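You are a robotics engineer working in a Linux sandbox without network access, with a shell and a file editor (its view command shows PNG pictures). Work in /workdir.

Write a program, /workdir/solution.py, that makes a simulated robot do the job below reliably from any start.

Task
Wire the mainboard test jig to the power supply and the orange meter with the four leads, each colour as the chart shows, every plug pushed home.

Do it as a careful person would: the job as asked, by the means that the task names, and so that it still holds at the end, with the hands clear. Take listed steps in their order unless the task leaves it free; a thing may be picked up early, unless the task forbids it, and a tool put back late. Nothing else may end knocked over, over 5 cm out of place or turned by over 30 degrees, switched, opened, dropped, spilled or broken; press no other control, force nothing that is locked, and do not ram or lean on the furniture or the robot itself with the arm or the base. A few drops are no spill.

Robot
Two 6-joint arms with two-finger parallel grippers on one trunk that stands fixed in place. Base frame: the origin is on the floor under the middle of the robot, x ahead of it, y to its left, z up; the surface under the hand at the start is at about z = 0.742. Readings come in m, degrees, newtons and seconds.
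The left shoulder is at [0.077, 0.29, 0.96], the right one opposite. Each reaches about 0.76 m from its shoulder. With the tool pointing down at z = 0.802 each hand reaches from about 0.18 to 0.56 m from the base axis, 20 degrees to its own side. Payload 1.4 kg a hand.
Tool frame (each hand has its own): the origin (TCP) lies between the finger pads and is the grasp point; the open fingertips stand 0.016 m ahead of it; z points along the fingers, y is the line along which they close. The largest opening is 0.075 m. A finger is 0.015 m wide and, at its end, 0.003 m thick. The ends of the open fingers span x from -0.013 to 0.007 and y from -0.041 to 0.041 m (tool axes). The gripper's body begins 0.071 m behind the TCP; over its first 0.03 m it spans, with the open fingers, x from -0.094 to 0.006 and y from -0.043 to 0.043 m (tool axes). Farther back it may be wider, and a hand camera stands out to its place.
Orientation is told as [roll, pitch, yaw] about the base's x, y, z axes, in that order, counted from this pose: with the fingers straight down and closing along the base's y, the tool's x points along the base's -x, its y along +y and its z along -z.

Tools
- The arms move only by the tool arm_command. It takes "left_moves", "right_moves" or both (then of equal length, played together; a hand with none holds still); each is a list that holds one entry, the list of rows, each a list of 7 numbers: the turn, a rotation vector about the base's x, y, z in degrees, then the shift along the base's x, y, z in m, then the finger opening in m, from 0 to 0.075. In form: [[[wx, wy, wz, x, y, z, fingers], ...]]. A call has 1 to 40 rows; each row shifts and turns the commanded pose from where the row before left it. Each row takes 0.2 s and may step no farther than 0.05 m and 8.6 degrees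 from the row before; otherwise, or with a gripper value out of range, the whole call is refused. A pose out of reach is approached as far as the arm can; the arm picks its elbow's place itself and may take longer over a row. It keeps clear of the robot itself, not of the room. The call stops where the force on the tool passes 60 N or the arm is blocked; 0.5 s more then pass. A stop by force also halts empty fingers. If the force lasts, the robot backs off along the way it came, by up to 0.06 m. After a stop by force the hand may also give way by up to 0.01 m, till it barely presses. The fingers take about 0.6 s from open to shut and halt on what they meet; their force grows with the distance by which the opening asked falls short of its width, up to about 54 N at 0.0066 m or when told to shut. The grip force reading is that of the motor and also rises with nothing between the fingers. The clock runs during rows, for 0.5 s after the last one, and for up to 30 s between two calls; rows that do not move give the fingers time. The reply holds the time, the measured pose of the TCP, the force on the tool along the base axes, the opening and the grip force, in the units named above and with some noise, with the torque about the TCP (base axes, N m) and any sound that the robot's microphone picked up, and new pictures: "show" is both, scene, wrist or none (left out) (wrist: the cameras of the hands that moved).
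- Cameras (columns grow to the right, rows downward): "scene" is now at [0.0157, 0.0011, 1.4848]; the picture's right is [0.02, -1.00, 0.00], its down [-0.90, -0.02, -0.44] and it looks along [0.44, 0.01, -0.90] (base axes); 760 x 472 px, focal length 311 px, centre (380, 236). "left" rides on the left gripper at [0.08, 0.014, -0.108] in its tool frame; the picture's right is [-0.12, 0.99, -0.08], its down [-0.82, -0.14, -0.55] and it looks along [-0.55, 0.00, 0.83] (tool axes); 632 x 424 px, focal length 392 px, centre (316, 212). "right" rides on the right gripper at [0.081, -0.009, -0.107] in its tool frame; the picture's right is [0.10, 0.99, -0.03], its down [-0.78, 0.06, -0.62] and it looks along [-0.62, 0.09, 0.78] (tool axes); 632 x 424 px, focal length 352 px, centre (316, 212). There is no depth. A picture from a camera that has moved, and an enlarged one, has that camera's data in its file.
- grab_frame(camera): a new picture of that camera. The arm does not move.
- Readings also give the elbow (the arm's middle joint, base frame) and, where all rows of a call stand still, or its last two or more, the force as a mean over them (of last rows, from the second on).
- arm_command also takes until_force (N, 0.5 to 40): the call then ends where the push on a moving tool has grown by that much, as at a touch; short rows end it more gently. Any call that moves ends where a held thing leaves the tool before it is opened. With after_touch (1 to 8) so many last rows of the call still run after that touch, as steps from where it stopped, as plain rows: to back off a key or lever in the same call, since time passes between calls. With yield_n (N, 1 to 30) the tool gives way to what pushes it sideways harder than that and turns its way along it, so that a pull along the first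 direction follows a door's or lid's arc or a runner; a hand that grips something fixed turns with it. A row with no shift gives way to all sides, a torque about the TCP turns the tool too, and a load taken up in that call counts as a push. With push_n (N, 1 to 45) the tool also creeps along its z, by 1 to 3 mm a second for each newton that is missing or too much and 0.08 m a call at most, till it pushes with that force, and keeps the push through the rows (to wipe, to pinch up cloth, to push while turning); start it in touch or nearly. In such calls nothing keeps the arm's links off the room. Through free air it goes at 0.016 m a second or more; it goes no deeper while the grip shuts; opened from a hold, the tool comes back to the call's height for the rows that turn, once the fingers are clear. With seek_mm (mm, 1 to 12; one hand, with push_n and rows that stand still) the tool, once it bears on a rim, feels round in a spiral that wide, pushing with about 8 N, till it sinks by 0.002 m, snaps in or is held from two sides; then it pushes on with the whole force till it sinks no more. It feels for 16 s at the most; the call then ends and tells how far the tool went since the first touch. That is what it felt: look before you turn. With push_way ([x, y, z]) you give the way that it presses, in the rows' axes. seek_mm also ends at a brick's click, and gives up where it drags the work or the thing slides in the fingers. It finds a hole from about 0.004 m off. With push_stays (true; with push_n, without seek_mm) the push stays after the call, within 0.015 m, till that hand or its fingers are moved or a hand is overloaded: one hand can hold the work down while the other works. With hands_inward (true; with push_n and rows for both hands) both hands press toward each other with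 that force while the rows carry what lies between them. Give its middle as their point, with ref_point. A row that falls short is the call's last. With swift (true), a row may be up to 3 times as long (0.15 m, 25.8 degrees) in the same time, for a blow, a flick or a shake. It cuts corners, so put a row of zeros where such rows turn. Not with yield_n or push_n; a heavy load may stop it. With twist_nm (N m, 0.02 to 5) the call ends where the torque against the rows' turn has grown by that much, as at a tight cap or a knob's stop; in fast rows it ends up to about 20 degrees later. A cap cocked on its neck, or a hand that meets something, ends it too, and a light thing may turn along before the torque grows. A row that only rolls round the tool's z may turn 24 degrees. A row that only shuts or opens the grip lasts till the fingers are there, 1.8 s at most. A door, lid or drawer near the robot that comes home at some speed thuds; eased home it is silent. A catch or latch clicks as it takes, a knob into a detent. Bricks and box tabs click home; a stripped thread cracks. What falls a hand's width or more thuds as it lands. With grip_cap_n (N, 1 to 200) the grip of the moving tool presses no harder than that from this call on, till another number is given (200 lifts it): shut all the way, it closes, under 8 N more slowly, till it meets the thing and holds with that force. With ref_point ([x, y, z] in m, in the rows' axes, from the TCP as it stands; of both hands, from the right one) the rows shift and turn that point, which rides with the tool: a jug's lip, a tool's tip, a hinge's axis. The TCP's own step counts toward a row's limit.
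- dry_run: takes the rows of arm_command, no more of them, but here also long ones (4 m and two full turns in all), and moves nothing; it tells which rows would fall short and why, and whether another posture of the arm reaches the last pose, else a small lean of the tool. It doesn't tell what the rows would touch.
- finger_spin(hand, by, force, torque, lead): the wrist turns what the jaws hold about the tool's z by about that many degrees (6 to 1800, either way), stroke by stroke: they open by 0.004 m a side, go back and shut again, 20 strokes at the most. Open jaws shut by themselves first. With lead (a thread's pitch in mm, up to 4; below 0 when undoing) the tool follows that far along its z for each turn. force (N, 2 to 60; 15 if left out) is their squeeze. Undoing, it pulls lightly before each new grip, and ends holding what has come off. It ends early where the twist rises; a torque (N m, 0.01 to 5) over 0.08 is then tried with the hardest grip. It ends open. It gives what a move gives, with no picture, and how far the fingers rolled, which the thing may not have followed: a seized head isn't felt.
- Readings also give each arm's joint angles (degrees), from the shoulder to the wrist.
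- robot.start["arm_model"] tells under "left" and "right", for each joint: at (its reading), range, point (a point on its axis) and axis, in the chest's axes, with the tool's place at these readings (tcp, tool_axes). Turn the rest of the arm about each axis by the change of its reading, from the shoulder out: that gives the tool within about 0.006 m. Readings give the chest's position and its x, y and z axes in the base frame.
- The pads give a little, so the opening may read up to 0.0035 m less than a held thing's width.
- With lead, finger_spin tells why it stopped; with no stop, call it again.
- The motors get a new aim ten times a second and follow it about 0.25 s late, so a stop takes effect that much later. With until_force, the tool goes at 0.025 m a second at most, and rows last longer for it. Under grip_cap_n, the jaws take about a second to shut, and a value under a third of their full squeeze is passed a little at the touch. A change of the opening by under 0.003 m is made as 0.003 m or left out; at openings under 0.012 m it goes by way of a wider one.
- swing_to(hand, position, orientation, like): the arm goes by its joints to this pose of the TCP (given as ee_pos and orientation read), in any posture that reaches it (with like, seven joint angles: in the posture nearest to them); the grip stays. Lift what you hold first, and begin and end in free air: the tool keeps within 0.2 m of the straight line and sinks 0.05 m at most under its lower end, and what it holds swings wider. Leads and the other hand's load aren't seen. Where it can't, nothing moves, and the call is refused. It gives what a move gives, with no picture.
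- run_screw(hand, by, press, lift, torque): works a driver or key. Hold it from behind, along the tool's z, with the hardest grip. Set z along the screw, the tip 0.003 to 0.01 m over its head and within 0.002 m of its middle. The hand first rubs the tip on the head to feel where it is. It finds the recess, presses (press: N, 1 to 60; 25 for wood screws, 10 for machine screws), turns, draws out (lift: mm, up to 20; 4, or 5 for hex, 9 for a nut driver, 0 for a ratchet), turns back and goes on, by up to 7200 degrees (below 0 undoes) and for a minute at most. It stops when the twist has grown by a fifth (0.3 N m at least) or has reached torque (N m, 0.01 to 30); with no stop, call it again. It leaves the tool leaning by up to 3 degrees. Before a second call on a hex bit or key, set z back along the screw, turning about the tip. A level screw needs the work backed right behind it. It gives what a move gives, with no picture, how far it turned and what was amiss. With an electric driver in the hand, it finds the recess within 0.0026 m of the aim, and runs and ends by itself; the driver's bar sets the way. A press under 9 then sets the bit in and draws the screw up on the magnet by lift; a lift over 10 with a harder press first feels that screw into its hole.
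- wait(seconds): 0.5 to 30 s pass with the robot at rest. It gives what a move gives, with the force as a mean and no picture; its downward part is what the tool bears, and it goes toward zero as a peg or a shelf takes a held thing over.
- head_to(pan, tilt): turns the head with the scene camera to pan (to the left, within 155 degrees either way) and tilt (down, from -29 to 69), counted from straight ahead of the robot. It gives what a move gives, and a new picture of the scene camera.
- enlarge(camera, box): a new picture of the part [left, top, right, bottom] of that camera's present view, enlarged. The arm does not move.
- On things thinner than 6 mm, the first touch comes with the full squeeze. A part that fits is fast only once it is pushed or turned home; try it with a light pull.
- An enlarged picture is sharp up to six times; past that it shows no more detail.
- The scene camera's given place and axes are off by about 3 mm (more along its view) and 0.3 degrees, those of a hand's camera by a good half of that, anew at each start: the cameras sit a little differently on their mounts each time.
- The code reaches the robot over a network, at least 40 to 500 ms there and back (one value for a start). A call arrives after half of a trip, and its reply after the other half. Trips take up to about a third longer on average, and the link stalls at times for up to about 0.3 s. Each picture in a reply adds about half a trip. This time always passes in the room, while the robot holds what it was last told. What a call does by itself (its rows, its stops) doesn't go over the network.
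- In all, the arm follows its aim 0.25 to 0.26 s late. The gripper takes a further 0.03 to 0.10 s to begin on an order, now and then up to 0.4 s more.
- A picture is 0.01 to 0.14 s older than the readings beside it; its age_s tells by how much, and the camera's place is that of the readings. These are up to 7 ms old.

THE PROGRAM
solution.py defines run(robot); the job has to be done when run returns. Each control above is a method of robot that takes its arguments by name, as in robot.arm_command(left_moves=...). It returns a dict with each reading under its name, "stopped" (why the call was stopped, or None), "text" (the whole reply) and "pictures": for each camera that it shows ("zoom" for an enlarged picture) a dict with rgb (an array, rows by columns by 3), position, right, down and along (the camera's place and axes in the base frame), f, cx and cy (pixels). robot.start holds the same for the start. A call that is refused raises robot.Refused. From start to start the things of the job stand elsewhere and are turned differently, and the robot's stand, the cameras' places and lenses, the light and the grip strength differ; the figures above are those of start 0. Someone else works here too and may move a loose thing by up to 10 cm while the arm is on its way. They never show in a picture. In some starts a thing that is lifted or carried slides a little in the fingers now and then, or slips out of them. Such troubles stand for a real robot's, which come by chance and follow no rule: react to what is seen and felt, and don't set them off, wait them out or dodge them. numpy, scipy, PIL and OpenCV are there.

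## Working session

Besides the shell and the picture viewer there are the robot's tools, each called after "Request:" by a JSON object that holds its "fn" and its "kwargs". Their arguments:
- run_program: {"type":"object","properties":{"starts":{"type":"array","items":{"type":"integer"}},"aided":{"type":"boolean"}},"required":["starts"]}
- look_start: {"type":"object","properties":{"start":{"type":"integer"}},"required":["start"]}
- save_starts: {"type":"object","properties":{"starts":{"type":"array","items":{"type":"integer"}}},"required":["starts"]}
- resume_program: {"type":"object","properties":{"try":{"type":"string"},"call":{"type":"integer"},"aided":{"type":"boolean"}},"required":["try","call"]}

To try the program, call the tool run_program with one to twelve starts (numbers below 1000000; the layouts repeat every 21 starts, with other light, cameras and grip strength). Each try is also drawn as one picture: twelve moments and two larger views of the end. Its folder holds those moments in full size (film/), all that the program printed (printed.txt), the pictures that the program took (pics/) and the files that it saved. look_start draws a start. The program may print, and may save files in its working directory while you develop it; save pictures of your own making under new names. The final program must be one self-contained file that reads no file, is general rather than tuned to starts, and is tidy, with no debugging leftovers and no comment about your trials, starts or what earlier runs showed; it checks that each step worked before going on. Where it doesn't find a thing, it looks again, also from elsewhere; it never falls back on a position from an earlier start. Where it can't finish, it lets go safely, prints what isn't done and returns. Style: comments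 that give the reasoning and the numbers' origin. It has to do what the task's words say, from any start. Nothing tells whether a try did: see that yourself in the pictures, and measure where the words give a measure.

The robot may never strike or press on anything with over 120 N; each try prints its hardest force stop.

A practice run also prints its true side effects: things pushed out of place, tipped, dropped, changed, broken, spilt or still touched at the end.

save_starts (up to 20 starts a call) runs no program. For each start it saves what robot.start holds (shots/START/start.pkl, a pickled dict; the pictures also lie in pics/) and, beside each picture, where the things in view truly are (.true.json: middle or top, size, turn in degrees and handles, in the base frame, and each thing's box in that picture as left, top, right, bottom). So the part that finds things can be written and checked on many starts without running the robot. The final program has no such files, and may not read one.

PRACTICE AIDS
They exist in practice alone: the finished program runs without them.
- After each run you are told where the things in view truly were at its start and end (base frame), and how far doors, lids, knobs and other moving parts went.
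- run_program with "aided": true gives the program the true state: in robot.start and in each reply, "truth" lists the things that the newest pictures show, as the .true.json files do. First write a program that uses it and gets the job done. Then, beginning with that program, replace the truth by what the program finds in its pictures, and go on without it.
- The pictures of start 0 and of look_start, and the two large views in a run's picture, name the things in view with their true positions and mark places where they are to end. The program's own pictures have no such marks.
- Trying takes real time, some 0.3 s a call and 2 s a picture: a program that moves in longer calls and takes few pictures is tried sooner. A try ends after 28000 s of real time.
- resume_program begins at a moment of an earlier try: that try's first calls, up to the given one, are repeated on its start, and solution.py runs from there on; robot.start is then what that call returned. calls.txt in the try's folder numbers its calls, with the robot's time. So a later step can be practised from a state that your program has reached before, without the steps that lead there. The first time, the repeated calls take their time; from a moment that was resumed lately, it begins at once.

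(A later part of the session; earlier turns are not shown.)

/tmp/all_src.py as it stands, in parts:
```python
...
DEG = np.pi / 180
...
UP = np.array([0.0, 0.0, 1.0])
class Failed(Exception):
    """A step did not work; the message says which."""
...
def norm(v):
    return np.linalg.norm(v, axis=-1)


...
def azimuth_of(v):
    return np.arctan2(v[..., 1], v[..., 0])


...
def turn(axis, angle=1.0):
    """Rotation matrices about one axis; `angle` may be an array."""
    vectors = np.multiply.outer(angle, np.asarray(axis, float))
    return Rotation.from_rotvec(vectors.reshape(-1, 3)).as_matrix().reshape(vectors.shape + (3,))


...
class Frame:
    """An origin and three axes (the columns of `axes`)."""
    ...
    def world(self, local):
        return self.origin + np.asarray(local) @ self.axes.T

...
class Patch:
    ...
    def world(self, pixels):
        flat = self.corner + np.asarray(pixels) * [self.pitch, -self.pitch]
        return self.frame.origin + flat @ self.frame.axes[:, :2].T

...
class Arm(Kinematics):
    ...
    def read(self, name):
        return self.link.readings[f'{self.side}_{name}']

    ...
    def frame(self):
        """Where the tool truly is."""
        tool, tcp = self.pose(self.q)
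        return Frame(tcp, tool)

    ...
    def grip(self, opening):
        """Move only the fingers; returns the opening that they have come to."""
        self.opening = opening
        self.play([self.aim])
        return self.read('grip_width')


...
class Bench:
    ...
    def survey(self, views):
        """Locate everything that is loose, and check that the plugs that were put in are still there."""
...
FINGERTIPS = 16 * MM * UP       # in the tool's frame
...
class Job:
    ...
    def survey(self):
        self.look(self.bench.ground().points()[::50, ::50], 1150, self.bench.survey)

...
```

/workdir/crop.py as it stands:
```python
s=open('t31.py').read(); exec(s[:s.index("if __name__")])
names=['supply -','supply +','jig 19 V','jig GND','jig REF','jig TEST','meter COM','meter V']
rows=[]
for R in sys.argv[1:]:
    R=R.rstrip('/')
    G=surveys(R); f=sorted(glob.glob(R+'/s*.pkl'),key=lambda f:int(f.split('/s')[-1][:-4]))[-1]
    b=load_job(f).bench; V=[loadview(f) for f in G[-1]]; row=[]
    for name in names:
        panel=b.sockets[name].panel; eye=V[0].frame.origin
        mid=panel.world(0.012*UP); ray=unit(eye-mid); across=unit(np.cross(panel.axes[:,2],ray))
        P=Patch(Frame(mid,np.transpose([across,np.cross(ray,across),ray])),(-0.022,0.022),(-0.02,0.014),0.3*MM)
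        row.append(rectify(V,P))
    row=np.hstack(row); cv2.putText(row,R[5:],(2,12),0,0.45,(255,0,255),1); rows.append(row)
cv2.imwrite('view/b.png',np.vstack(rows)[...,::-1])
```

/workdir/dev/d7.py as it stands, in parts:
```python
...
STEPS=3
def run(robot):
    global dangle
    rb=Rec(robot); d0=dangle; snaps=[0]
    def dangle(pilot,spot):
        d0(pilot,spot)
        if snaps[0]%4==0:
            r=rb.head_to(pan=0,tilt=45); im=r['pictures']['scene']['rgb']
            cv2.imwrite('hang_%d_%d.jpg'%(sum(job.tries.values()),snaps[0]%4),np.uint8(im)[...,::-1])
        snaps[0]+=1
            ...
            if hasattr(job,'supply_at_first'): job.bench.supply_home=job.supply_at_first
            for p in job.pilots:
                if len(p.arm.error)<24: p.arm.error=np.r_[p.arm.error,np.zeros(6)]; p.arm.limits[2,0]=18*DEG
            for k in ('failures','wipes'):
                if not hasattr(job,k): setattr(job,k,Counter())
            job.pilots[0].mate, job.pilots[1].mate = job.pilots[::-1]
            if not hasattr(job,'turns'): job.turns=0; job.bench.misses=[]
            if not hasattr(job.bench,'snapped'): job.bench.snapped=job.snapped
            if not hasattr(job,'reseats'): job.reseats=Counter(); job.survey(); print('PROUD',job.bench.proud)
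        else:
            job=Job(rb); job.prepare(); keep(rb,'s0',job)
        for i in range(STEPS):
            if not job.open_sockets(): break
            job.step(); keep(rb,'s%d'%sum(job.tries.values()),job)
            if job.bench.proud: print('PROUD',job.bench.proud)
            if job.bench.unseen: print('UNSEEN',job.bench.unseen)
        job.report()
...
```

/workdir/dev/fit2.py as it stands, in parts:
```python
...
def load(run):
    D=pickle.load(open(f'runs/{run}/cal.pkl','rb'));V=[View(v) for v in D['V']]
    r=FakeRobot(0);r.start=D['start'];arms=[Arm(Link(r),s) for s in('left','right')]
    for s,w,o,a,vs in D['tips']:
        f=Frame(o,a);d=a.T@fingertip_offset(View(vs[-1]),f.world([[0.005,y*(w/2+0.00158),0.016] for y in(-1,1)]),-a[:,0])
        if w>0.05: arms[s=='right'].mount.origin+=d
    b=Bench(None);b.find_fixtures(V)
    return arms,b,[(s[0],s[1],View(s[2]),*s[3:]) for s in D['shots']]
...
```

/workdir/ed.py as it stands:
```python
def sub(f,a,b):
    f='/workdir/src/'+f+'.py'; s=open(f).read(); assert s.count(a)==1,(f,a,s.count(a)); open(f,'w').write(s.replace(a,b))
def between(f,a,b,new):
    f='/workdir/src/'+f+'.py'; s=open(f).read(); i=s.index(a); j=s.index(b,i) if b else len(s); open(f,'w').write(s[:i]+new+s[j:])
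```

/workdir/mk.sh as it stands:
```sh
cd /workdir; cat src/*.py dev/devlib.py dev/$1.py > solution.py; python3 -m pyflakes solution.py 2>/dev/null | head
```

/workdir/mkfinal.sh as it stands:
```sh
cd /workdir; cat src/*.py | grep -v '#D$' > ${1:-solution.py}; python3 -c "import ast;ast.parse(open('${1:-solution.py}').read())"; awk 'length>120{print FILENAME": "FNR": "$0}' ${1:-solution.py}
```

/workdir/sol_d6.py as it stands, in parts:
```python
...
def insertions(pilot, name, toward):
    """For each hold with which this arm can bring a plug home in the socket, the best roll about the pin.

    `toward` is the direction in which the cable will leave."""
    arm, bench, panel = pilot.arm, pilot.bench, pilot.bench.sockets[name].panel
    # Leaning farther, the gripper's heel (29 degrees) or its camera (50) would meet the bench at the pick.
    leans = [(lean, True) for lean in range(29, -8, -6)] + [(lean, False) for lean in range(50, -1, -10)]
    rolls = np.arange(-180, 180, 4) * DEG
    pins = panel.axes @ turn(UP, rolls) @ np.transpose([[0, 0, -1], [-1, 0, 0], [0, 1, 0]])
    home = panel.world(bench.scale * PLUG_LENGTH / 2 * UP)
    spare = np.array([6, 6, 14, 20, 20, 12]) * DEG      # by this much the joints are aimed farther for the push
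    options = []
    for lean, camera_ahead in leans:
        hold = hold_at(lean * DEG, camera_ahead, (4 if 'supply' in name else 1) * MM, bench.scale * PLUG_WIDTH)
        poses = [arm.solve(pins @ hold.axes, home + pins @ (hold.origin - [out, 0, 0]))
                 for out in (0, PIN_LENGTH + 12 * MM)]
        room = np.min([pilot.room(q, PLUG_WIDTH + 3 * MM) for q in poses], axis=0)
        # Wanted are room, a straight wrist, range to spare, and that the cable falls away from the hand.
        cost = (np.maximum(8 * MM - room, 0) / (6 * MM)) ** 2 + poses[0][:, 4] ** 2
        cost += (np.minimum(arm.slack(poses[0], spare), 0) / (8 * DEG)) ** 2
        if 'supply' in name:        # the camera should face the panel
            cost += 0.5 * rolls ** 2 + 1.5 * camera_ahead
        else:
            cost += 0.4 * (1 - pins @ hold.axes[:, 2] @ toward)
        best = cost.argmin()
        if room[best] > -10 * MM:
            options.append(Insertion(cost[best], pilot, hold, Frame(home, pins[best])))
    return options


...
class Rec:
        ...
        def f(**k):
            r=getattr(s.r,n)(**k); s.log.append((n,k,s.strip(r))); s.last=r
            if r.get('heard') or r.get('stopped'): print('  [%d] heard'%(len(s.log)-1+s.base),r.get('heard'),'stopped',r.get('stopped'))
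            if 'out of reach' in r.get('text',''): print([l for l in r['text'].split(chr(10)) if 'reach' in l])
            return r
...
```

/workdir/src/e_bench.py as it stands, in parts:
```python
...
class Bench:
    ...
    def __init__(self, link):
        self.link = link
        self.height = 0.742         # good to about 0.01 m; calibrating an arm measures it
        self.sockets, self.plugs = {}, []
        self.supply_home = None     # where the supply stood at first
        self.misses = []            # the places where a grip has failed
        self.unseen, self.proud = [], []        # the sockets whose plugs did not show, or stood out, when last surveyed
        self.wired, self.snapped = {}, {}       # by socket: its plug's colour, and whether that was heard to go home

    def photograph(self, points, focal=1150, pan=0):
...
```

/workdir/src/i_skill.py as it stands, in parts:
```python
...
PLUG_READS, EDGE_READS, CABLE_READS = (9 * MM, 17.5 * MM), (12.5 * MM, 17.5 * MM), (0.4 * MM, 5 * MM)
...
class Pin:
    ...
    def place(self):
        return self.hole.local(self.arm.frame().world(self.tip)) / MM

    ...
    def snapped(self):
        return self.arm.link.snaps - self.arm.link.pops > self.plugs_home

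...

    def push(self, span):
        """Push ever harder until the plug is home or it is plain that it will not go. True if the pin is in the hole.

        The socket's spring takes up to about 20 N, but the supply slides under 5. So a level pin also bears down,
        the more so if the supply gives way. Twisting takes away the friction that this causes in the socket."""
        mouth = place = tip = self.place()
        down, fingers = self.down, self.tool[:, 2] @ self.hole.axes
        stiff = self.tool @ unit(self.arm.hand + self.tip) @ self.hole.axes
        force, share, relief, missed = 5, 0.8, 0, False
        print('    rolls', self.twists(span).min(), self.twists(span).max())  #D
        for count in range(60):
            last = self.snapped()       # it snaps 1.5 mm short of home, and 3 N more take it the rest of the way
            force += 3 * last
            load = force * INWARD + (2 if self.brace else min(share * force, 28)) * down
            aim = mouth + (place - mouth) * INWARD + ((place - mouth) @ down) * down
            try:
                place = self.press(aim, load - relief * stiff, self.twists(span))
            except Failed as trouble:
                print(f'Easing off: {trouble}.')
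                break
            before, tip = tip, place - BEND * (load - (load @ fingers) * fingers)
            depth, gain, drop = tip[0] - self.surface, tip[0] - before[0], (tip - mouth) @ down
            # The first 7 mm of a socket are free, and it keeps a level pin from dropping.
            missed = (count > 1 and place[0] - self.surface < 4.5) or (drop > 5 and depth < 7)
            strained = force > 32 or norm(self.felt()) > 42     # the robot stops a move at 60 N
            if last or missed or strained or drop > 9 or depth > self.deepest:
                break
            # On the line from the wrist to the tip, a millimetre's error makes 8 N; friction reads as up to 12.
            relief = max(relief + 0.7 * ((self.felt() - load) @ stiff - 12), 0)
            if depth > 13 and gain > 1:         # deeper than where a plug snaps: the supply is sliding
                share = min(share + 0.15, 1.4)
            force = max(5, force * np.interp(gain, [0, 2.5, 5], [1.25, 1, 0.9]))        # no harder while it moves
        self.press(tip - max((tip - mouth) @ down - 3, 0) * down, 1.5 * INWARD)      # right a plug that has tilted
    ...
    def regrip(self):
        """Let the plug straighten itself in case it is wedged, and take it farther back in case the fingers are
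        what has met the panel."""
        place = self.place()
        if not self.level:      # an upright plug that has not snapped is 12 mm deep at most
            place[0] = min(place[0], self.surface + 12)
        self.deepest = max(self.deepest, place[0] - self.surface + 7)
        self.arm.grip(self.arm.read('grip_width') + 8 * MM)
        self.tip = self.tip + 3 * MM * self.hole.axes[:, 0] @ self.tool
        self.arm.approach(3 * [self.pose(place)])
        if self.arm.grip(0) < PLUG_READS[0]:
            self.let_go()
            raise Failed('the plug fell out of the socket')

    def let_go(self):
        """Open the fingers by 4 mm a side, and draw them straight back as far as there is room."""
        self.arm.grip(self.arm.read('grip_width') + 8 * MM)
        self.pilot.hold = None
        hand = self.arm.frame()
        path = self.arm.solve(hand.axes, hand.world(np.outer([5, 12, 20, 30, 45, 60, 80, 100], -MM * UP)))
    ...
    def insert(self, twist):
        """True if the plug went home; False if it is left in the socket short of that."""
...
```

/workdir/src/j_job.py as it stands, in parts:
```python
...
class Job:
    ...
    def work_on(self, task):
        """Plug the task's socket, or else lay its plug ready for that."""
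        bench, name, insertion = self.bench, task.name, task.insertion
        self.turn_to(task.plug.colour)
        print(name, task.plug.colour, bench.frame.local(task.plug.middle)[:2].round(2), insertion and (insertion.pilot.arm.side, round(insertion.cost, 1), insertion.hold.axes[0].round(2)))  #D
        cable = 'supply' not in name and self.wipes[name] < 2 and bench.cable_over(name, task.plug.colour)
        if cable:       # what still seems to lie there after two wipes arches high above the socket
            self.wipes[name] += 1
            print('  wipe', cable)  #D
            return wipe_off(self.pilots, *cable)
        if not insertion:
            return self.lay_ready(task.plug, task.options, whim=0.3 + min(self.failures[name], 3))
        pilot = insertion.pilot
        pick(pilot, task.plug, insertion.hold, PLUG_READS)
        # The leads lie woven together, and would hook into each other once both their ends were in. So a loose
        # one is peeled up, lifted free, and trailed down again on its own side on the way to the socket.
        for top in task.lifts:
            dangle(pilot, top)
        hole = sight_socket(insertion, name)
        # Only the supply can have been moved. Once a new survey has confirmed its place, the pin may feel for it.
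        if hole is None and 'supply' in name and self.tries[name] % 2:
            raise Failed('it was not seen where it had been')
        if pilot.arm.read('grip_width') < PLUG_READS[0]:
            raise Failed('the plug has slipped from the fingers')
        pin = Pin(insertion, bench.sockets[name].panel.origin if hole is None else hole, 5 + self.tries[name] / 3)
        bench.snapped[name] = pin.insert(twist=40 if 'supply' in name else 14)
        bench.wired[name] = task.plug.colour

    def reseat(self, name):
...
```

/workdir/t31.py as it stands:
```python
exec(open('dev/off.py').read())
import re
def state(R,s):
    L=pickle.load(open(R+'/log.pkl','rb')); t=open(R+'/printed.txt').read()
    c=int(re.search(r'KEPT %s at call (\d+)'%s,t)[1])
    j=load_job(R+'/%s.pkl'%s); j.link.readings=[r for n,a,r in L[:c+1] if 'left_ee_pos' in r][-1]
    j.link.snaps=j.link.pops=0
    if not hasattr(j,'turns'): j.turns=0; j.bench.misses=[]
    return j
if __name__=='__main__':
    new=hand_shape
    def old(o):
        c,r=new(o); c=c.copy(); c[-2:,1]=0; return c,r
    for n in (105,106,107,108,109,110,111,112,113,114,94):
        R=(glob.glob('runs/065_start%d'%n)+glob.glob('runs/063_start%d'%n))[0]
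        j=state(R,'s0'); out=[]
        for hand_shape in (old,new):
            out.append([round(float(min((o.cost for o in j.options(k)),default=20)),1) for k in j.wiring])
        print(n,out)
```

```bash
cd /workdir && cat dev/devlib.py | head -60; cat t48.py
```

```text
import pickle,time,sys,types
np.set_printoptions(precision=4,suppress=True,linewidth=250,legacy='1.25')
class Rec:
    def __init__(s,robot): s.r=robot; s.log=[('start',{},s.strip(robot.start))]; s.Refused=robot.Refused; s.start=robot.start; s.last=robot.start; s.base=0
    def strip(s,r):
        r=dict(r); r['pictures']={c:{k:v for k,v in p.items() if k!='rgb'} for c,p in r.get('pictures',{}).items()}; return r
    def __getattr__(s,n):
        if n.startswith('__'): raise AttributeError(n)
        def f(**k):
            r=getattr(s.r,n)(**k); s.log.append((n,k,s.strip(r))); s.last=r
            if r.get('heard') or r.get('stopped'): print('  [%d] heard'%(len(s.log)-1+s.base),r.get('heard'),'stopped',r.get('stopped'))
            if 'out of reach' in r.get('text',''): print([l for l in r['text'].split(chr(10)) if 'reach' in l])
            return r
        return f
    def save(s): pickle.dump(s.log,open('log.pkl','wb'))
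def _mod():
    m=types.ModuleType('solmod'); m.__dict__.update(globals()); m.__name__='solmod'; sys.modules['solmod']=m
    for v in list(globals().values()):
        if isinstance(v,type) and v.__module__==__name__: v.__module__='solmod'
    Link.__getstate__=lambda s:{'x':0}
def keep(rb,name,state):
    _mod(); pickle.dump(state,open(name+'.pkl','wb')); print('KEPT',name,'at call',len(rb.log)-1+rb.base,'t',round(rb.last.get('time',0)),'cpu',round(time.process_time()))
def back(rb,path):
    _mod(); st=pickle.load(open(path,'rb')); st.link.robot=rb; st.link.readings=rb.start; st.link.snaps=0; st.link.pops=0; return st
def true_plug(rb,near,cam='scene'):
    T=[t for t in rb.last.get('truth',[]) if 'plug' in t['name']]
    return min(T,key=lambda t:norm(t['centre']-near)) if T else None
def plug_of(b,col,i): return sorted([p for p in b.plugs if p.colour==col],key=lambda p:b.frame.local(p.middle)[0])[i]
def tp(rb,near,cam='scene'):
    r=rb.grab_frame(camera=cam); t=true_plug(rb,near)
    return t
s=open('t31.py').read(); exec(s[:s.index("if __name__")])
R=sys.argv[1]; k=int(sys.argv[2])
j=state(R,'s%d'%k); L=pickle.load(open(R+'/log.pkl','rb')); t=open(R+'/printed.txt').read()
c0,c1=[int(re.search(r'KEPT s%d at call (\d+)'%x,t)[1]) for x in (k,k+1)]
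S=j.bench.frame
print({n:(S.local(s.panel.origin)/MM).round() for n,s in j.bench.sockets.items()})
for c in range(c0+1,c1):
    n,a,r=L[c]
    if n!='arm_command': print(c,n); continue
    side=[x for x in a if 'moves' in x][0][:-6]; p=j.pilots[side=='right']; rows=np.array(a[side+'_moves'][0])
    j.link.readings=r; f=p.arm.frame(); q=p.arm.q
    g=p.gaps(q[None],0)[:,0]
    print(c,side,len(rows),'tcp',(S.local(f.origin)/MM).round(),'z',(f.axes[:,2]@S.axes).round(2),'x',(f.axes[:,0]@S.axes).round(2),'F',(np.array(r[side+'_wrist_force'])@S.axes).round(),'w',r[side+'_grip_width'],'gap',g.argmin(),round(g.min()/MM),(r['stopped'] or '')[:20])
```

```bash
cd /workdir && cat > t62.py <<'E'
s=open('t31.py').read(); exec(s[:s.index("if __name__")])
T={'runs/075_start47':{'jig 19 V':-137,'jig GND':70,'jig REF':56,'meter COM':19,'meter V':116,'jig TEST':-6},'runs/075_start49':{'jig 19 V':67,'jig GND':62,'jig REF':37,'meter COM':-103,'meter V':-80,'jig TEST':-46}}
for R in T:
    j=state(R,'s0'); L=pickle.load(open(R+'/log.pkl','rb'))
    for c,(n,a,r) in enumerate(L):
        if 'snap' in str(r.get('heard')):
            side=[x for x in a if 'moves' in x][0][:-6]; p=j.pilots[side=='right']; j.link.readings=L[c+1][2]; f=p.arm.frame()
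            name=min(j.bench.sockets,key=lambda n:norm(j.bench.sockets[n].panel.origin-f.world(FINGERTIPS)))
            if name in T[R]: print(R,name,round(azimuth_of(f.axes[:,1])/DEG),T[R][name],round((azimuth_of(f.axes[:,1])/DEG-T[R][name]+45)%90-45))
E
python3 t62.py
```

```text
runs/075_start47 jig GND 72 70 2
runs/075_start47 jig TEST 116 -6 32
runs/075_start47 jig REF -123 56 1
runs/075_start47 jig 19 V -48 -137 -1
runs/075_start47 meter COM 109 19 0
runs/075_start47 meter V 116 116 0
runs/075_start49 jig GND 63 62 1
runs/075_start49 jig REF -146 37 -3
runs/075_start49 jig 19 V 67 67 0
runs/075_start49 jig TEST 98 -46 -36
runs/075_start49 meter V 82 -80 -18
runs/075_start49 meter COM 78 -103 1
```

```bash
cd /workdir && cat > e3.py <<'E'
import sys; sys.path.insert(0,'/workdir')
from ed import *
sub('h_hold','''    home = panel.world(''','''    if name in bench.proud:         # a plug that stands there already is to be taken by its faces
        pins = bench.pins[name].axes @ turn([1, 0, 0], np.arange(4) * 90 * DEG)
    home = panel.world(''')
sub('e_bench','''        self.wired, self.snapped = {}, {}       # by socket: its plug's colour, and whether that was heard to go home
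''','''        # By socket: its plug's colour and frame, and whether that was heard to go home.
        self.wired, self.pins, self.snapped = {}, {}, {}
''')
sub('j_job','''        bench.wired[name] = task.plug.colour
''','''        bench.wired[name], bench.pins[name] = task.plug.colour, insertion.pin
''')
sub('i_skill','''            last = self.snapped()       # it snaps 1.5 mm short of home, and 3 N more take it the rest of the way
            force += 3 * last
''','''            last = self.snapped()       # it snaps 1.5 mm short of home, and a little more takes it the rest of the way
            force += 2 * last
''')
sub('i_skill','    def push(self, span):','    def push(self, span, hardest=32):')
sub('i_skill','strained = force > 32 or','strained = force > hardest or')
between('i_skill','''        try:
            if self.arm.grip(0) < PLUG_READS[0]:
                raise Failed('the fingers missed''',None,'''        try:
            if self.arm.grip(0) < PLUG_READS[0]:
                raise Failed('the fingers missed its plug')
            print('  reseat', self.arm.read('grip_width'), self.place().round(1))  #D
            self.surface = self.place()[0] - place[0]
            self.push(14, hardest=17)       # no snap will tell when it is there, so it gets what a stiff socket takes
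        finally:
            self.let_go()
''')
s=open('/workdir/dev/d7.py').read()
s=s.replace("job.reseats=Counter(); job.survey();","job.reseats=Counter(); job.bench.pins=oldpins(job,min(best)[1]); job.survey();")
s=s.replace("def run(robot):","""def oldpins(j,f):
    L=pickle.load(open(f[:f.rindex('/')]+'/log.pkl','rb')); r0=j.link.readings; out={}
    for c,(n,a,r) in enumerate(L):
        if 'snap' in str(r.get('heard')):
            side=[x for x in a if 'moves' in x][0][:-6]; p=j.pilots[side=='right']; j.link.readings=L[c+1][2]; f=p.arm.frame()
            name=min(j.bench.sockets,key=lambda n:norm(j.bench.sockets[n].panel.origin-f.world(FINGERTIPS)))
            out[name]=Frame(UP,turn(UP,azimuth_of(f.axes[:,1]))@np.transpose([[0, 0, -1], [-1, 0, 0], [0, 1, 0]]))
    j.link.readings=r0; return out
def run(robot):""")
open('/workdir/dev/d7.py','w').write(s)
E
python3 e3.py; bash mk.sh d7; tail -22 src/i_skill.py
```

```text
            if not self.pilot.hold or self.place()[0] < self.surface + 5:
                raise
            print(f'Leaving the plug as it is: {trouble}.')
        self.let_go()
        return self.snapped()

    def reseat(self):
        """Take hold of an upright plug that is in its socket, and push it home again."""
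        place = (PIN_LENGTH / MM - 3, 0, 3)     # 3 mm farther between the fingers, in case they fall short
        grasp = self.pose(place)
        way = [grasp.moved(-back * MM * grasp.axes[:, 2]) for back in (45, 32, 22, 14, 8, 4, 0)]
        self.arm.opening = JAW_GAP
        self.pilot.hop(self.arm.reach(way[0]))
        self.arm.approach(way[1:])
        try:
            if self.arm.grip(0) < PLUG_READS[0]:
                raise Failed('the fingers missed its plug')
            print('  reseat', self.arm.read('grip_width'), self.place().round(1))  #D
            self.surface = self.place()[0] - place[0]
            self.push(14, hardest=17)       # no snap will tell when it is there, so it gets what a stiff socket takes
        finally:
            self.let_go()
```

Request:
{"fn": "resume_program", "kwargs": {"try": "075_start49", "call": 1150}}

```text
start 49: the program ran to its end; ended at 2245 s after 66 calls; force stops 0; side effects: none; picture: runs/083_start49/film.png
truly, at the start (base frame, m): red patch lead middle [0.459, -0.018, 0.747]; red banana plug middle [0.48, 0.219, 0.749], turned -5.0 degrees; red banana plug middle [0.442, -0.255, 0.749], turned -4.0 degrees; yellow patch lead middle [0.438, -0.152, 0.749]; yellow banana plug middle [0.499, 0.065, 0.75], turned -37.0 degrees; yellow banana plug middle [0.434, -0.383, 0.749], turned 5.0 degrees; black patch lead middle [0.323, 0.025, 0.746]; black banana plug middle [0.416, 0.215, 0.749], turned -62.0 degrees; black banana plug middle [0.362, -0.198, 0.749], turned 15.0 degrees; blue patch lead middle [0.296, -0.243, 0.746]; blue banana plug middle [0.409, -0.045, 0.749], turned -61.0 degrees; blue banana plug middle [0.247, -0.465, 0.749], turned 9.0 degrees; small power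 supply middle [0.628, 0.147, 0.808], turned -76.0 degrees; orange meter middle [0.548, -0.388, 0.762], turned -98.0 degrees
truly, at the end (base frame, m): red patch lead middle [0.488, -0.007, 0.778]; red banana plug middle [0.558, 0.009, 0.78], turned 67.0 degrees; red banana plug middle [0.564, 0.094, 0.777], turned 104.0 degrees; yellow patch lead middle [0.499, -0.264, 0.788]; yellow banana plug middle [0.49, -0.407, 0.785], turned -80.0 degrees; yellow banana plug middle [0.528, -0.198, 0.782], turned -78.0 degrees; black patch lead middle [0.485, 0.008, 0.774]; black banana plug middle [0.549, -0.05, 0.78], turned 62.0 degrees; black banana plug middle [0.546, 0.163, 0.777], turned 100.0 degrees; blue patch lead middle [0.553, -0.28, 0.8]; blue banana plug middle [0.537, -0.139, 0.781], turned 37.0 degrees; blue banana plug middle [0.494, -0.381, 0.786], turned -103.0 degrees; door lever middle [0.254, 0.599, 1.024], turned to -0.0 degrees (shut 0.0, open 40.0)
truly, parts that move: door lever turns from 0 (shut) to 40 (open) degrees: -0 at the start, -0 to -0 on the way, -0 at the end
```

Request:
{"fn": "resume_program", "kwargs": {"try": "075_start51", "call": 888}}

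```text
start 51: the program ran to its end; ended at 1675 s after 36 calls; force stops 0; side effects: none; picture: runs/084_start51/film.png
truly, at the start (base frame, m): red patch lead middle [0.445, 0.023, 0.742]; red banana plug middle [0.469, 0.253, 0.745], turned -15.0 degrees; red banana plug middle [0.386, -0.177, 0.745], turned -73.0 degrees; yellow patch lead middle [0.38, -0.215, 0.742]; yellow banana plug middle [0.401, 0.019, 0.745], turned -5.0 degrees; yellow banana plug middle [0.36, -0.45, 0.745], turned -5.0 degrees; black patch lead middle [0.326, 0.059, 0.743]; black banana plug middle [0.396, 0.271, 0.745], turned -30.0 degrees; black banana plug middle [0.339, -0.169, 0.745], turned 0.0 degrees; blue patch lead middle [0.291, -0.139, 0.742]; blue banana plug middle [0.35, 0.073, 0.745], turned 8.0 degrees; blue banana plug middle [0.259, -0.361, 0.745], turned -16.0 degrees; orange meter middle [0.461, -0.387, 0.757], turned -104.0 degrees; small power supply middle [0.592, 0.193, 0.8], turned -97.0 degrees
truly, at the end (base frame, m): red patch lead middle [0.491, 0.056, 0.771]; red banana plug middle [0.515, -0.001, 0.775], turned 63.0 degrees; red banana plug middle [0.521, 0.177, 0.771], turned -103.0 degrees; yellow patch lead middle [0.374, -0.285, 0.847]; yellow banana plug middle [0.467, -0.189, 0.775], turned 28.0 degrees; yellow banana plug middle [0.405, -0.399, 0.779], turned -99.0 degrees; black patch lead middle [0.472, 0.078, 0.767]; black banana plug middle [0.502, -0.055, 0.774], turned 62.0 degrees; black banana plug middle [0.536, 0.242, 0.771], turned 76.0 degrees; blue patch lead middle [0.503, -0.282, 0.84]; blue banana plug middle [0.481, -0.136, 0.774], turned 29.0 degrees; blue banana plug middle [0.412, -0.375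, 0.778], turned -97.0 degrees; door lever middle [0.277, 0.626, 1.02], turned to -0.0 degrees (shut 0.0, open 40.0)
truly, parts that move: door lever turns from 0 (shut) to 40 (open) degrees: -0 at the start, -0 to -0 on the way, -0 at the end
```

```bash
cd /workdir && for r in runs/083* runs/084*; do cut -c1-200 $r/printed.txt | grep -v '^ *$'; done; python3 crop.py runs/083* runs/084*
```

```text
RESUME (1.599999999999909, '/workdir/runs/075_start49/s13.pkl', 1150)
PROUD ['jig TEST']
reseat jig TEST right 0.5 [0.87 0.   0.48]
  reseat 0.0113 [12.1 -0.5  3.1]
    rolls -8.0 6.0
    press [12.1 -0.5  3.1] 5 0 [14.8  0.6  2. ] [-9. -1. -6.]
    press [14.8 -0.5  3.1] 6 0 [16.   0.4  1.6] [-13.  -0.  -7.]
    press [16.  -0.5  3.1] 7 0 [16.9  0.5  1.7] [-15.  -1.  -7.]
    press [16.9 -0.5  3.1] 8.4 0 [18.5  0.1  1.1] [-19.  -1. -12.]
    press [18.5 -0.5  3.1] 7.9 1.6 [19.2 -0.3  1.1] [-20.  -1. -12.]
    press [19.2 -0.5  3.1] 8.1 3.3 [20.2 -0.8  0.7] [-23.  -1. -13.]
    press [20.2 -0.5  3.1] 8.7 5.4 [20.8  0.4  0. ] [-24.  -1. -12.]
    press [20.8 -0.5  3.1] 10.6 6.9 [26.  -0.2 -2.8] [-24.  -0.  -8.]
    press [18.1 -0.2  1.5] 1.5 0 [14.8 -0.6  4.2] [-8. -1. -8.]
KEPT s14 at call 1187 t 0 cpu 5
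PROUD ['jig TEST']
reseat jig TEST right 0.5 [0.87 0.   0.48]
  reseat 0.0111 [11.9 -1.   3.6]
    rolls -8.0 6.0
    press [11.9 -1.   3.6] 5 0 [13.8  1.   2.3] [-8.  1. -0.]
    press [13.8 -1.   3.6] 6.2 0 [14.9  0.2  2.3] [-12.  -1.  -7.]
    press [14.9 -1.   3.6] 7.4 0 [15.6  0.8  1.9] [-13.  -0.  -5.]
    press [15.6 -1.   3.6] 9.1 0 [17.3 -0.   0.8] [-18.  -0.  -7.]
    press [17.3 -1.   3.6] 10.5 0 [19.8 -0.7  0.7] [-28.  -2. -19.]
    press [19.8 -1.   3.6] 3.8 6.4 [18.1 -0.7  1.8] [-23.  -1. -14.]
    press [18.1 -1.   3.6] 3.1 9.4 [18.   1.   1.1] [-15.   0.  -3.]
    press [18.  -1.   3.6] 11.6 5 [21.9  0.9 -1.9] [-21.  -0.  -6.]
    press [14.6  0.9  2.2] 1.5 0 [12.2  1.5  4.2] [4. 2. 9.]
KEPT s15 at call 1216 t 0 cpu 8
All eight plugs are home.
RESUME (1.400000000000091, '/workdir/runs/075_start51/s11.pkl', 888)
PROUD ['jig 19 V']
reseat jig 19 V left 0.6 [0.87 0.   0.48]
  reseat 0.0104 [13.  -0.9  3.3]
    rolls -8.0 6.0
    press [13.  -0.9  3.3] 5 0 [15.3  0.2  2. ] [-5. -1.  2.]
    press [15.3 -0.9  3.3] 6.2 0 [16.8  0.1  1.8] [-12.  -1.  -5.]
    press [16.8 -0.9  3.3] 7.1 0 [18.5 -0.   1.7] [-16.  -0.  -9.]
    press [18.5 -0.9  3.3] 7.5 0.4 [19.  -0.1  1.4] [-20.  -0. -14.]
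    press [19.  -0.9  3.3] 6.2 3.1 [19.5 -0.6  0.5] [-13.  -0.  -1.]
    press [19.5 -0.9  3.3] 12.2 0 [23.3 -0.7 -0.5] [-24.  -1. -10.]
    press [23.3 -0.9  3.3] 10.4 1.5 [24.3 -0.6 -0.5] [-27.  -1. -15.]
    press [19.3 -0.6  2.4] 1.5 0 [17.1  0.8  3.9] [-10.  -0. -12.]
KEPT s12 at call 924 t 0 cpu 7
All eight plugs are home.
```

View /workdir/view/b.png

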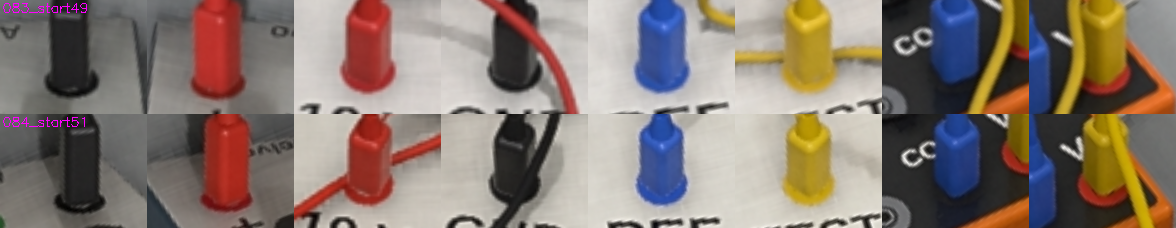

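```bash
cd /workdir && ls runs | tail -5 && diff -r old/src_080 src | head -150
```

```text
080_start36
081_start47
082_start49
083_start49
084_start51
diff -r old/src_080/e_bench.py src/e_bench.py
41,42c41,43
<         self.unseen = []            # the sockets whose plugs the latest survey did not show
<         self.wired, self.snapped = {}, {}       # by socket: its plug's colour, and whether that was heard to go home
---
>         self.unseen, self.proud = [], []        # the sockets whose plugs did not show, or stood out, when last surveyed
>         # By socket: its plug's colour and frame, and whether that was heard to go home.
>         self.wired, self.pins, self.snapped = {}, {}, {}
227a229
>         self.proud = [name for name in self.wired if 'jig' in name and self.stands_out(views, name)]
242a245,259
> 
>     def stands_out(self, views, name):
>         """Whether a jig socket's metal bush shows between its collar and its plug, as from 2 mm short of home.
> 
>         A cable that is drawn along the plug's foot can work it up that far. Nothing is told where one hides it."""
>         panel = self.sockets[name].panel
>         facing = Frame.level(panel.origin, azimuth_of(self.eye - panel.origin))
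>         others = np.vstack([points for colour, points in self.cables.items() if colour != self.wired[name]])
>         places = facing.local(pierce(self.eye, others - self.eye, panel))[:, :2]
>         if np.any(np.all(np.abs(places) < [7 * MM, 4 * MM], axis=1)):
>             return False
>         strip = Patch(facing, (-8 * MM, self.scale * 4 * MM), (-2 * MM, 2 * MM), 0.25 * MM)
>         colours = rectify(views, strip).mean(0) / self.mat
>         # The last 4 mm of a plug that is home differ by 0.12 at most from the rest of it.
>         return misfit(colours[-16:], np.median(colours, axis=0), 0.7, 1.4).max() > 0.2
diff -r old/src_080/h_hold.py src/h_hold.py
27a28,29
>     if name in bench.proud:         # a plug that stands there already is to be taken by its faces
>         pins = bench.pins[name].axes @ turn([1, 0, 0], np.arange(4) * 90 * DEG)
diff -r old/src_080/i_skill.py src/i_skill.py
224c224
<     def __init__(self, insertion, hole, leeway):
---
>     def __init__(self, insertion, hole, leeway=0):
321,322c321,322
<     def push(self, span):
<         """Push ever harder until the plug snaps or it is plain that it will not. True if the pin is in the hole.
---
>     def push(self, span, hardest=32):
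>         """Push ever harder until the plug is home or it is plain that it will not go. True if the pin is in the hole.
331a332,333
>             last = self.snapped()       # it snaps 1.5 mm short of home, and a little more takes it the rest of the way
>             force += 2 * last
343,344c345,346
<             strained = force > 32 or norm(self.felt()) > 42     # the robot stops a move at 60 N
<             if self.snapped() or missed or strained or drop > 9 or depth > self.deepest:
---
>             strained = force > hardest or norm(self.felt()) > 42     # the robot stops a move at 60 N
>             if last or missed or strained or drop > 9 or depth > self.deepest:
352c354
<         return not missed
---
>         return self.snapped() or not missed
405c407
<                 if self.snapped() or (caught and self.push(twist)):
---
>                 if (caught or self.snapped()) and self.push(twist):
431c433,448
< 
---
>     def reseat(self):
>         """Take hold of an upright plug that is in its socket, and push it home again."""
>         place = (PIN_LENGTH / MM - 3, 0, 3)     # 3 mm farther between the fingers, in case they fall short
>         grasp = self.pose(place)
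>         way = [grasp.moved(-back * MM * grasp.axes[:, 2]) for back in (45, 32, 22, 14, 8, 4, 0)]
>         self.arm.opening = JAW_GAP
>         self.pilot.hop(self.arm.reach(way[0]))
>         self.arm.approach(way[1:])
>         try:
>             if self.arm.grip(0) < PLUG_READS[0]:
>                 raise Failed('the fingers missed its plug')
>             print('  reseat', self.arm.read('grip_width'), self.place().round(1))  #D
>             self.surface = self.place()[0] - place[0]
>             self.push(14, hardest=17)       # no snap will tell when it is there, so it gets what a stiff socket takes
>         finally:
>             self.let_go()
diff -r old/src_080/j_job.py src/j_job.py
18c18
<         self.wiring, self.tries, self.wipes, self.turns = {}, Counter(), Counter(), 0
---
>         self.wiring, self.tries, self.wipes, self.reseats, self.turns = {}, Counter(), Counter(), Counter(), 0
58c58,59
<         when little is left to do that could pull at it. A socket that keeps failing is put off, then given up."""
---
>         when little is left to do that could pull at it. A socket that keeps failing is put off, then given up.
>         Plugs that stand out are pushed in again once the cables have come to rest."""
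60c61
<             return self.tries[name] // 8, ['jig', 'supply', 'meter'].index(name.split()[0])
---
>             return name in self.bench.proud, self.tries[name] // 8, ['jig', 'supply', 'meter'].index(name.split()[0])
62a64
>         names += [name for name in self.bench.proud if self.reseats[name] < 3]
274c276,287
<         bench.wired[name] = task.plug.colour
---
>         bench.wired[name], bench.pins[name] = task.plug.colour, insertion.pin
> 
>     def reseat(self, name):
>         """Push home a plug that stands out. Meanwhile it is not to count as an obstacle."""
>         colour = self.bench.wired.pop(name)
>         self.reseats[name] += 1
>         try:
>             for insertion in self.options(name)[:self.reseats[name]][-1:]:      # another way each time
>                 print('reseat', name, insertion.pilot.arm.side, round(insertion.cost, 1), insertion.hold.axes[0].round(2))  #D
>                 Pin(insertion, self.bench.sockets[name].panel.origin).reseat()
>         finally:
>             self.bench.wired[name] = colour
307c320
<         tasks = [] if angle else [task for name in names for task in self.tasks(name)]
---
>         tasks = [task for name in names if not angle and name not in self.bench.proud for task in self.tasks(name)]
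317a331,332
>             elif name in self.bench.proud:
>                 self.reseat(name)
330a346
>                   f'the plug in {name} stands out' if name in self.bench.proud else
```

```bash
cd /workdir && cp -r src old/src_085 && bash mkfinal.sh && wc -l solution.py && grep -n "#D\|print(\|open(\|pickle\|truth\|imwrite" solution.py; cat src/b_kin.py src/g_calib.py; ls runs | sed 's/.*start//' | sort -n | uniq | tr '\n' ' '
```

```text
2062 solution.py
1160:                    print(f'Leaving out a viewpoint: {trouble}.')
1445:        print(f'The supply cannot be held down: {trouble}.')
1599:                print(f'Easing off: {trouble}.')
1688:            print(f'Leaving the plug as it is: {trouble}.')
1733:                print(f'Looking again: {trouble}.')
2014:                print(f'Clearing away: {trouble}.')
2037:            print(f'{name}: {trouble}.')
2051:        print(f"Not done: {'; '.join(filter(None, doubts))}." if any(doubts) else 'All eight plugs are home.')
2061:        print(f'Giving up: {trouble}.')
# ---------------------------------------------------------------- the arm's kinematics

# What separates the true arm from its readings: the usual size of each part, and by how much it may differ.
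ERROR_MEAN, ERROR_SPREAD = np.transpose(
    3 * [(0, 0.01)] + 3 * [(0, 0.05)] +     # the joints' zeros; the wrist's are the robot's stated "2 to 6 degrees"
    3 * [(0, 0.005)] + 2 * [(0, 0.012)] +   # shift and tilt of the arm's foot against the scene camera
    [(0.001, 0.0005), (0.0005, 0.001), (0.007, 0.003), (0.014, 0.005)] +    # give of joints 2 to 5, in rad per N m
    3 * [(0, 0.002)] +                      # shift of the hand on the wrist
    6 * [(0, 0.012)])                       # drift: a turn and a shift of the tool that are the same in all postures

Chain = namedtuple('Chain', 'joints axes tool tcp')


class Kinematics:
    """A yaw joint, three pitch joints, a wrist yaw and a roll; all angles are 0 with the arm straight up.

    The sizes and limits are taken from the robot's arm model. Every method takes stacks of poses."""

    def __init__(self, start, side):
        model = start['arm_model'][side]
        used = [0, 1, 3, 4, 5, 6]                   # the model's third joint is a rigid placeholder
        chest = Frame(start['chest position'], np.transpose(start['chest axes']))
        points = chest.world(model['point'])[used]
        tool = Frame(chest.world(model['tcp']), chest.axes @ np.transpose(model['tool_axes']))
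        self.hand = -np.array([tool.local(points[5])[0], 0, tool.local(points[4])[2]])
        self.foot = np.r_[points[0, :2], points[1, 2]]
        self.shoulder = norm(points[1] - self.foot)
        links = np.diff([*points[1:4], tool.world(-self.hand)], axis=0)
        self.lengths = norm(links)
        pitches = np.arctan2(links @ unit(points[1] - self.foot), links[:, 2])
        offsets = np.diff(pitches, prepend=0) - np.radians(model['at'])[used][1:4]
        self.limits = np.radians(model['range'])[used]
        self.limits[1:4] += wrapped(offsets)[:, None]
        self.limits[4] -= 90 * DEG                  # the wrist yaw reads 90 degrees when straight
        self.limits[0] = [-100 * DEG, 100 * DEG]    # the work lies in front of the robot
        self.limits[2, 0] = 18 * DEG                # keep off the singular, fully stretched elbow
        self.error = ERROR_MEAN.copy()

    def chain(self, q):
        """The arm as the motors read it."""
        q = np.asarray(q, float)
        out = heading(q[..., 0])
        across = np.cross(UP, out)
        pitches = np.cumsum(q[..., 1:4], -1)
        joints = [self.foot + 0 * out, self.foot + self.shoulder * out]
        for i, length in enumerate(self.lengths):
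            pitch = pitches[..., i, None]
            joints.append(joints[-1] + length * (np.sin(pitch) * out + np.cos(pitch) * UP))
        wrist = turn(UP, q[..., 0]) @ turn([0, 1, 0], pitches[..., 2])
        tool = wrist @ turn([1, 0, 0], q[..., 4]) @ turn(UP, q[..., 5])
        axes = [UP + 0 * out, across, across, across, wrist[..., 0], tool[..., 2]]
        return Chain(np.stack(joints + joints[-1:], -2), np.stack(axes, -2), tool, joints[-1] + tool @ self.hand)

    def angles(self, tool, tcp):
        """Inverse of `chain`. A pose out of reach gives a straight elbow, which is beyond its limit."""
        wrist = tcp - tool @ self.hand - self.foot
        yaw = azimuth_of(wrist)
        out = heading(yaw)
        pitch = np.arctan2((tool[..., 2] * out).sum(-1), tool[..., 2, 2])
        r = (wrist * out).sum(-1) - self.shoulder - self.lengths[2] * np.sin(pitch)
        h = wrist[..., 2] - self.lengths[2] * np.cos(pitch)
        upper, fore = self.lengths[:2]
        elbow = np.arccos(np.clip((r * r + h * h - upper ** 2 - fore ** 2) / (2 * upper * fore), -1, 1))
        lift = np.arctan2(r, h) - np.arctan2(fore * np.sin(elbow), upper + fore * np.cos(elbow))
        rest = np.swapaxes(turn(UP, yaw) @ turn([0, 1, 0], pitch), -1, -2) @ tool
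        return np.stack([yaw, lift, elbow, wrapped(pitch - lift - elbow),
                         np.arctan2(-rest[..., 1, 2], rest[..., 2, 2]),
                         np.arctan2(-rest[..., 0, 1], rest[..., 0, 0])], -1)

    def deviation(self, q, error):
        """True joint angles less the read ones. The masses (kg) are rough: the fitted give absorbs their scale."""
        joints, axes, tool, tcp = self.chain(q)
        masses = [(1.2, joints[..., 1:3, :].mean(-2)), (1.0, joints[..., 2:4, :].mean(-2)),
                  (0.45, joints[..., 3:5, :].mean(-2)), (1.1, tcp + tool @ [-0.035, 0, -0.105])]
        motions = np.concatenate([axes, np.cross(axes, tcp[..., None, :] - joints)], -1)
        drift = apply(np.linalg.inv(motions @ np.swapaxes(motions, -1, -2) + 1e-6 * np.eye(6)), motions @ error[18:])
        # Near full stretch the drift would take ever larger angles, but no joint is off by more than 0.14 rad.
        deviation = error[:6] + drift / np.maximum(np.abs(drift).max(-1, keepdims=True) / 0.14, 1)
        for j in range(1, 5):
            moment = sum(9.8 * mass * np.cross(UP, centre - joints[..., j, :]) for mass, centre in masses[j - 1:])
            deviation[..., j] += error[10 + j] * (moment * axes[..., j, :]).sum(-1)
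        return deviation

    def pose(self, q, error=None):
        """The true tool axes and TCP at the read angles q."""
        error = self.error if error is None else error
        _, _, tool, tcp = self.chain(q + self.deviation(q, error))
        tilt = turn([error[9], error[10], 0])
        return tilt @ tool, self.foot + error[6:9] + (tcp + tool @ error[15:18] - self.foot) @ tilt.T

    def solve(self, tool, tcp):
        """Inverse of `pose`."""
        tilt = turn([self.error[9], self.error[10], 0])
        shape = np.broadcast_shapes(np.shape(tool)[:-2], np.shape(tcp)[:-1])
        q = true = self.angles(np.broadcast_to(tilt.T @ tool, shape + (3, 3)),
                               self.foot + (tcp - tool @ self.error[15:18] - self.foot - self.error[6:9]) @ tilt)
        for _ in range(5):      # the deviation changes slowly with the angles, so this settles fast
            q = true - self.deviation(q, self.error)
        return q

    def slack(self, q, spare=0):
        """How far the nearest joint is from its limit, beyond what it should have to spare."""
        return (np.minimum(q - self.limits[:, 0], self.limits[:, 1] - q) - spare).min(-1)


# ---------------------------------------------------------------- calibration

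def calibrate_mount(arm):
    """Shift the hand camera's place so that it sees the open fingertips, dark against the wall, where they are."""
    tool = arm.frame()
    # A tip's rounded end lies 1.6 mm outside the pad's face.
    tips = tool.world([[5 * MM, side * (arm.read('grip_width') / 2 + 1.6 * MM), 16 * MM] for side in (-1, 1)])
    rays = []
    for tip in tips:
        view = arm.look(tip, 1200)[-1]
        grey = cv2.GaussianBlur(cv2.cvtColor(view.rgb, cv2.COLOR_RGB2GRAY), (0, 0), 1)
        per_mm = view.focal * MM / norm(tip - view.frame.origin)
        near = pixels_of(np.ones_like(grey))
        near = near[norm(near - view.pixel(tip)) < 8 * per_mm]
        shades = grey[near[:, 1], near[:, 0]]
        finger = near[shades <= (np.percentile(shades, 1) + np.median(shades)) / 2]
        from_end = finger @ unit(view.pixel(tip - MM * tool.axes[:, 0]) - view.pixel(tip))
        rays.append(view.ray(finger[from_end < from_end.min() + 1.2 * per_mm].mean(0)))
    shift = least_squares(lambda x: np.cross((tips - view.frame.origin) / MM - x, rays).ravel(), np.zeros(3)).x * MM
    print('mount', shift @ tool.axes * 1e3)  #D
    if norm(shift) < 12 * MM:       # more than that is no mounting error but something dark behind the fingers
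        arm.mount = Frame(arm.mount.origin + shift @ tool.axes, arm.mount.axes)


def features(views, patch):
    """SIFT features of a flat surface seen square on: their places, angles and descriptors."""
    grey = cv2.cvtColor(rectify(views, patch), cv2.COLOR_RGB2GRAY)
    keys, descriptors = cv2.SIFT_create(contrastThreshold=0.02).detectAndCompute(grey, None)
    return patch.world(np.reshape([key.pt for key in keys], (-1, 2))), [key.angle * DEG for key in keys], descriptors


def match(view, patch, reference):
    """Pixels of `view` that show the reference features of a patch, and those features' places."""
    margin = np.array([-0.04, 0.04])        # an uncalibrated hand camera is off by up to this much
    low, high = patch.frame.local(patch.world([[0, patch.shape[0]], [patch.shape[1], 0]]))
    points, angles, descriptors = features([view], Patch(patch.frame, [low[0], high[0]] + margin,
                                                         [low[1], high[1]] + margin, patch.pitch))
    places, known_angles, known = reference
    if min(len(points), len(places)) > 10:
        pairs = [(a.queryIdx, a.trainIdx) for a, b in cv2.BFMatcher().knnMatch(descriptors, known, 2)
                 if a.distance < 0.85 * b.distance and
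                 abs(wrapped(angles[a.queryIdx] - known_angles[a.trainIdx])) < 25 * DEG]
        if len(pairs) > 10:
            seen, meant = np.transpose(pairs)
            _, agree = cv2.findHomography(patch.pixel(points[seen]), patch.pixel(places[meant]), cv2.RANSAC, 3)
            agree = agree[:, 0] > 0
            if agree.sum() > 10:
                return view.pixel(points[seen[agree]]), places[meant[agree]]
    return np.zeros((0, 2)), np.zeros((0, 3))


def viewpoints(pilot, count=14):
    """Poses, as unlike each other as can be found, from which the hand camera has the jig or the meter in view."""
    arm, bench, random = pilot.arm, pilot.bench, pilot.random
    sockets = [bench.sockets[name].panel for name in SOCKET_NAMES[3:]]
    targets = random.choice([panel.world([0, 0.06, 0]) for panel in sockets], 4000)
    tool = pilot.postures(targets, [110, -30, -100], [210, 30, 100])
    # The fingers fill the picture's lower half, so the target is put 25 degrees off the tool's axis.
    sight = arm.mount.origin + np.outer(random.uniform(0.2, 0.28, len(targets)), turn([0, 1, 0], -25 * DEG) @ UP)
    q = arm.solve(tool, targets - apply(tool, sight))
    q = q[pilot.room(q, arm.WIDEST) > 0.035]
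    chosen = [arm.PARK]
    for _ in range(count):
        chosen.append(q[norm(q[:, None] - chosen).min(1).argmax()])
    return sorted(chosen[1:], key=lambda pose: pose[5])


def calibrate(pilots, bench):
    """Fit both arms' errors and the bench's height so that all cameras agree on the flat, printed surfaces."""
    scale, meter = bench.scale, bench.sockets['meter COM'].panel
    surfaces = [Patch(bench.plane(scale * JIG_HEIGHT), (-0.135, 0.135), (-0.028, 0.014), 0.5 * MM),
                Patch(meter, (-0.035, 0.035), (-0.012, 0.118), 0.5 * MM),
                Patch(bench.plane(scale * 35 * MM), (-0.105, 0.105), (0.03, 0.1), 0.5 * MM),     # the mainboard
                bench.chart]
    views = bench.photograph(np.vstack([patch.points()[::20, ::20].reshape(-1, 3) for patch in surfaces]))
    references = [features(views, patch) for patch in surfaces]
    shots = []
    for _ in range(2):
        for index, pilot in enumerate(pilots):
            for goal in viewpoints(pilot):
                try:
                    pilot.go(goal, margin=0.035)
                except Failed as trouble:
                    print(f'Leaving out a viewpoint: {trouble}.')
                    continue
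                view = pilot.arm.look()[0]
                pixels, places = zip(*[match(view, *surface) for surface in zip(surfaces, references)])
                surface = np.repeat(range(len(surfaces)), [len(found) for found in pixels])
                shots.append((index, pilot.arm.q, view, np.vstack(pixels), np.vstack(places), surface))
            pilot.go(pilot.arm.PARK, margin=0.035)
        useful = np.bincount([shot[0] for shot in shots if len(shot[3])], minlength=2)
        if useful.min() >= 7 and fit_errors([pilot.arm for pilot in pilots], bench, shots):
            return
    raise Failed('the cameras could not be brought to agree')


def fit_errors(arms, bench, shots):
    """Fit the arms' errors to the shots and adopt them; False if they do not explain the shots.

    Each feature lies on its ray from the scene camera. Also unknown is how far along the rays the surfaces lie
    (all together; the meter, the mainboard and the chart each; the chart's two slopes), and for each shot where
    the first joint, on which no weight bears, stands within its play."""
    angles = np.array([shot[1] for shot in shots])
    spread = np.r_[ERROR_SPREAD, ERROR_SPREAD, 0.012, 0.003, 0.003, 0.02, 0.02, 0.05, [0.002] * len(shots)]

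    def unpack(x):
        errors, depths, play = np.split(x * spread, [2 * len(ERROR_SPREAD), -len(shots)])
        return ERROR_MEAN + errors.reshape(2, -1), depths, np.outer(play, np.eye(6)[0])

    def misses(x):
        errors, (stretch, *own, sideways, upward), play = unpack(x)
        poses = [arm.pose(angles + play, error) for arm, error in zip(arms, errors)]
        result = []
        for i, (index, _, view, pixels, places, surface) in enumerate(shots):
            slopes = (surface == 3) * (bench.chart.frame.local(places)[:, :2] @ [sideways, upward] - 0.2 * upward)
            places = places + (places - bench.eye) * (stretch + np.r_[0, own][surface] + slopes)[:, None]
            view.frame = Frame(poses[index][1][i], poses[index][0][i]) @ arms[index].mount
            result.append(view.pixel(places) - pixels)
        return np.vstack(result)

    # The model holds to about a pixel, so a picture counts as 10 such measurements at most.
    share = np.concatenate([np.full(len(shot[3]), 10 / (len(shot[3]) + 20)) for shot in shots])
    x = np.zeros(len(spread))
    for tolerance in (50, 8, 3):        # px; as the fit closes in, false matches lose their weight
        weights = np.sqrt(share / (1 + (norm(misses(x)) / tolerance) ** 2))[:, None]
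        x = least_squares(lambda x: np.r_[(weights * misses(x)).ravel(), x], x, method='lm', ftol=1e-4).x
    errors, (stretch, *_), _ = unpack(x)
    print('cal', np.median(norm(misses(x))), stretch)  #D
    if np.median(norm(misses(x))) > 2:
        return False
    for arm, error in zip(arms, errors):
        arm.error = error
    bench.height += stretch * (bench.height - bench.eye[2])
    return True


0 1 2 3 4 5 6 7 8 9 10 11 12 13 14 15 16 17 18 19 20 21 22 23 24 25 26 27 28 29 30 31 32 33 34 35 36 37 38 39 40 41 42 43 44 45 46 47 48 49 50 51 55 63 64 65 66 67 68 69 70 71 72 73 84 85 86 87 88 89 90 91 92 93 94 105 106 107 108 109 110 111 112 113 114 134 155 
```

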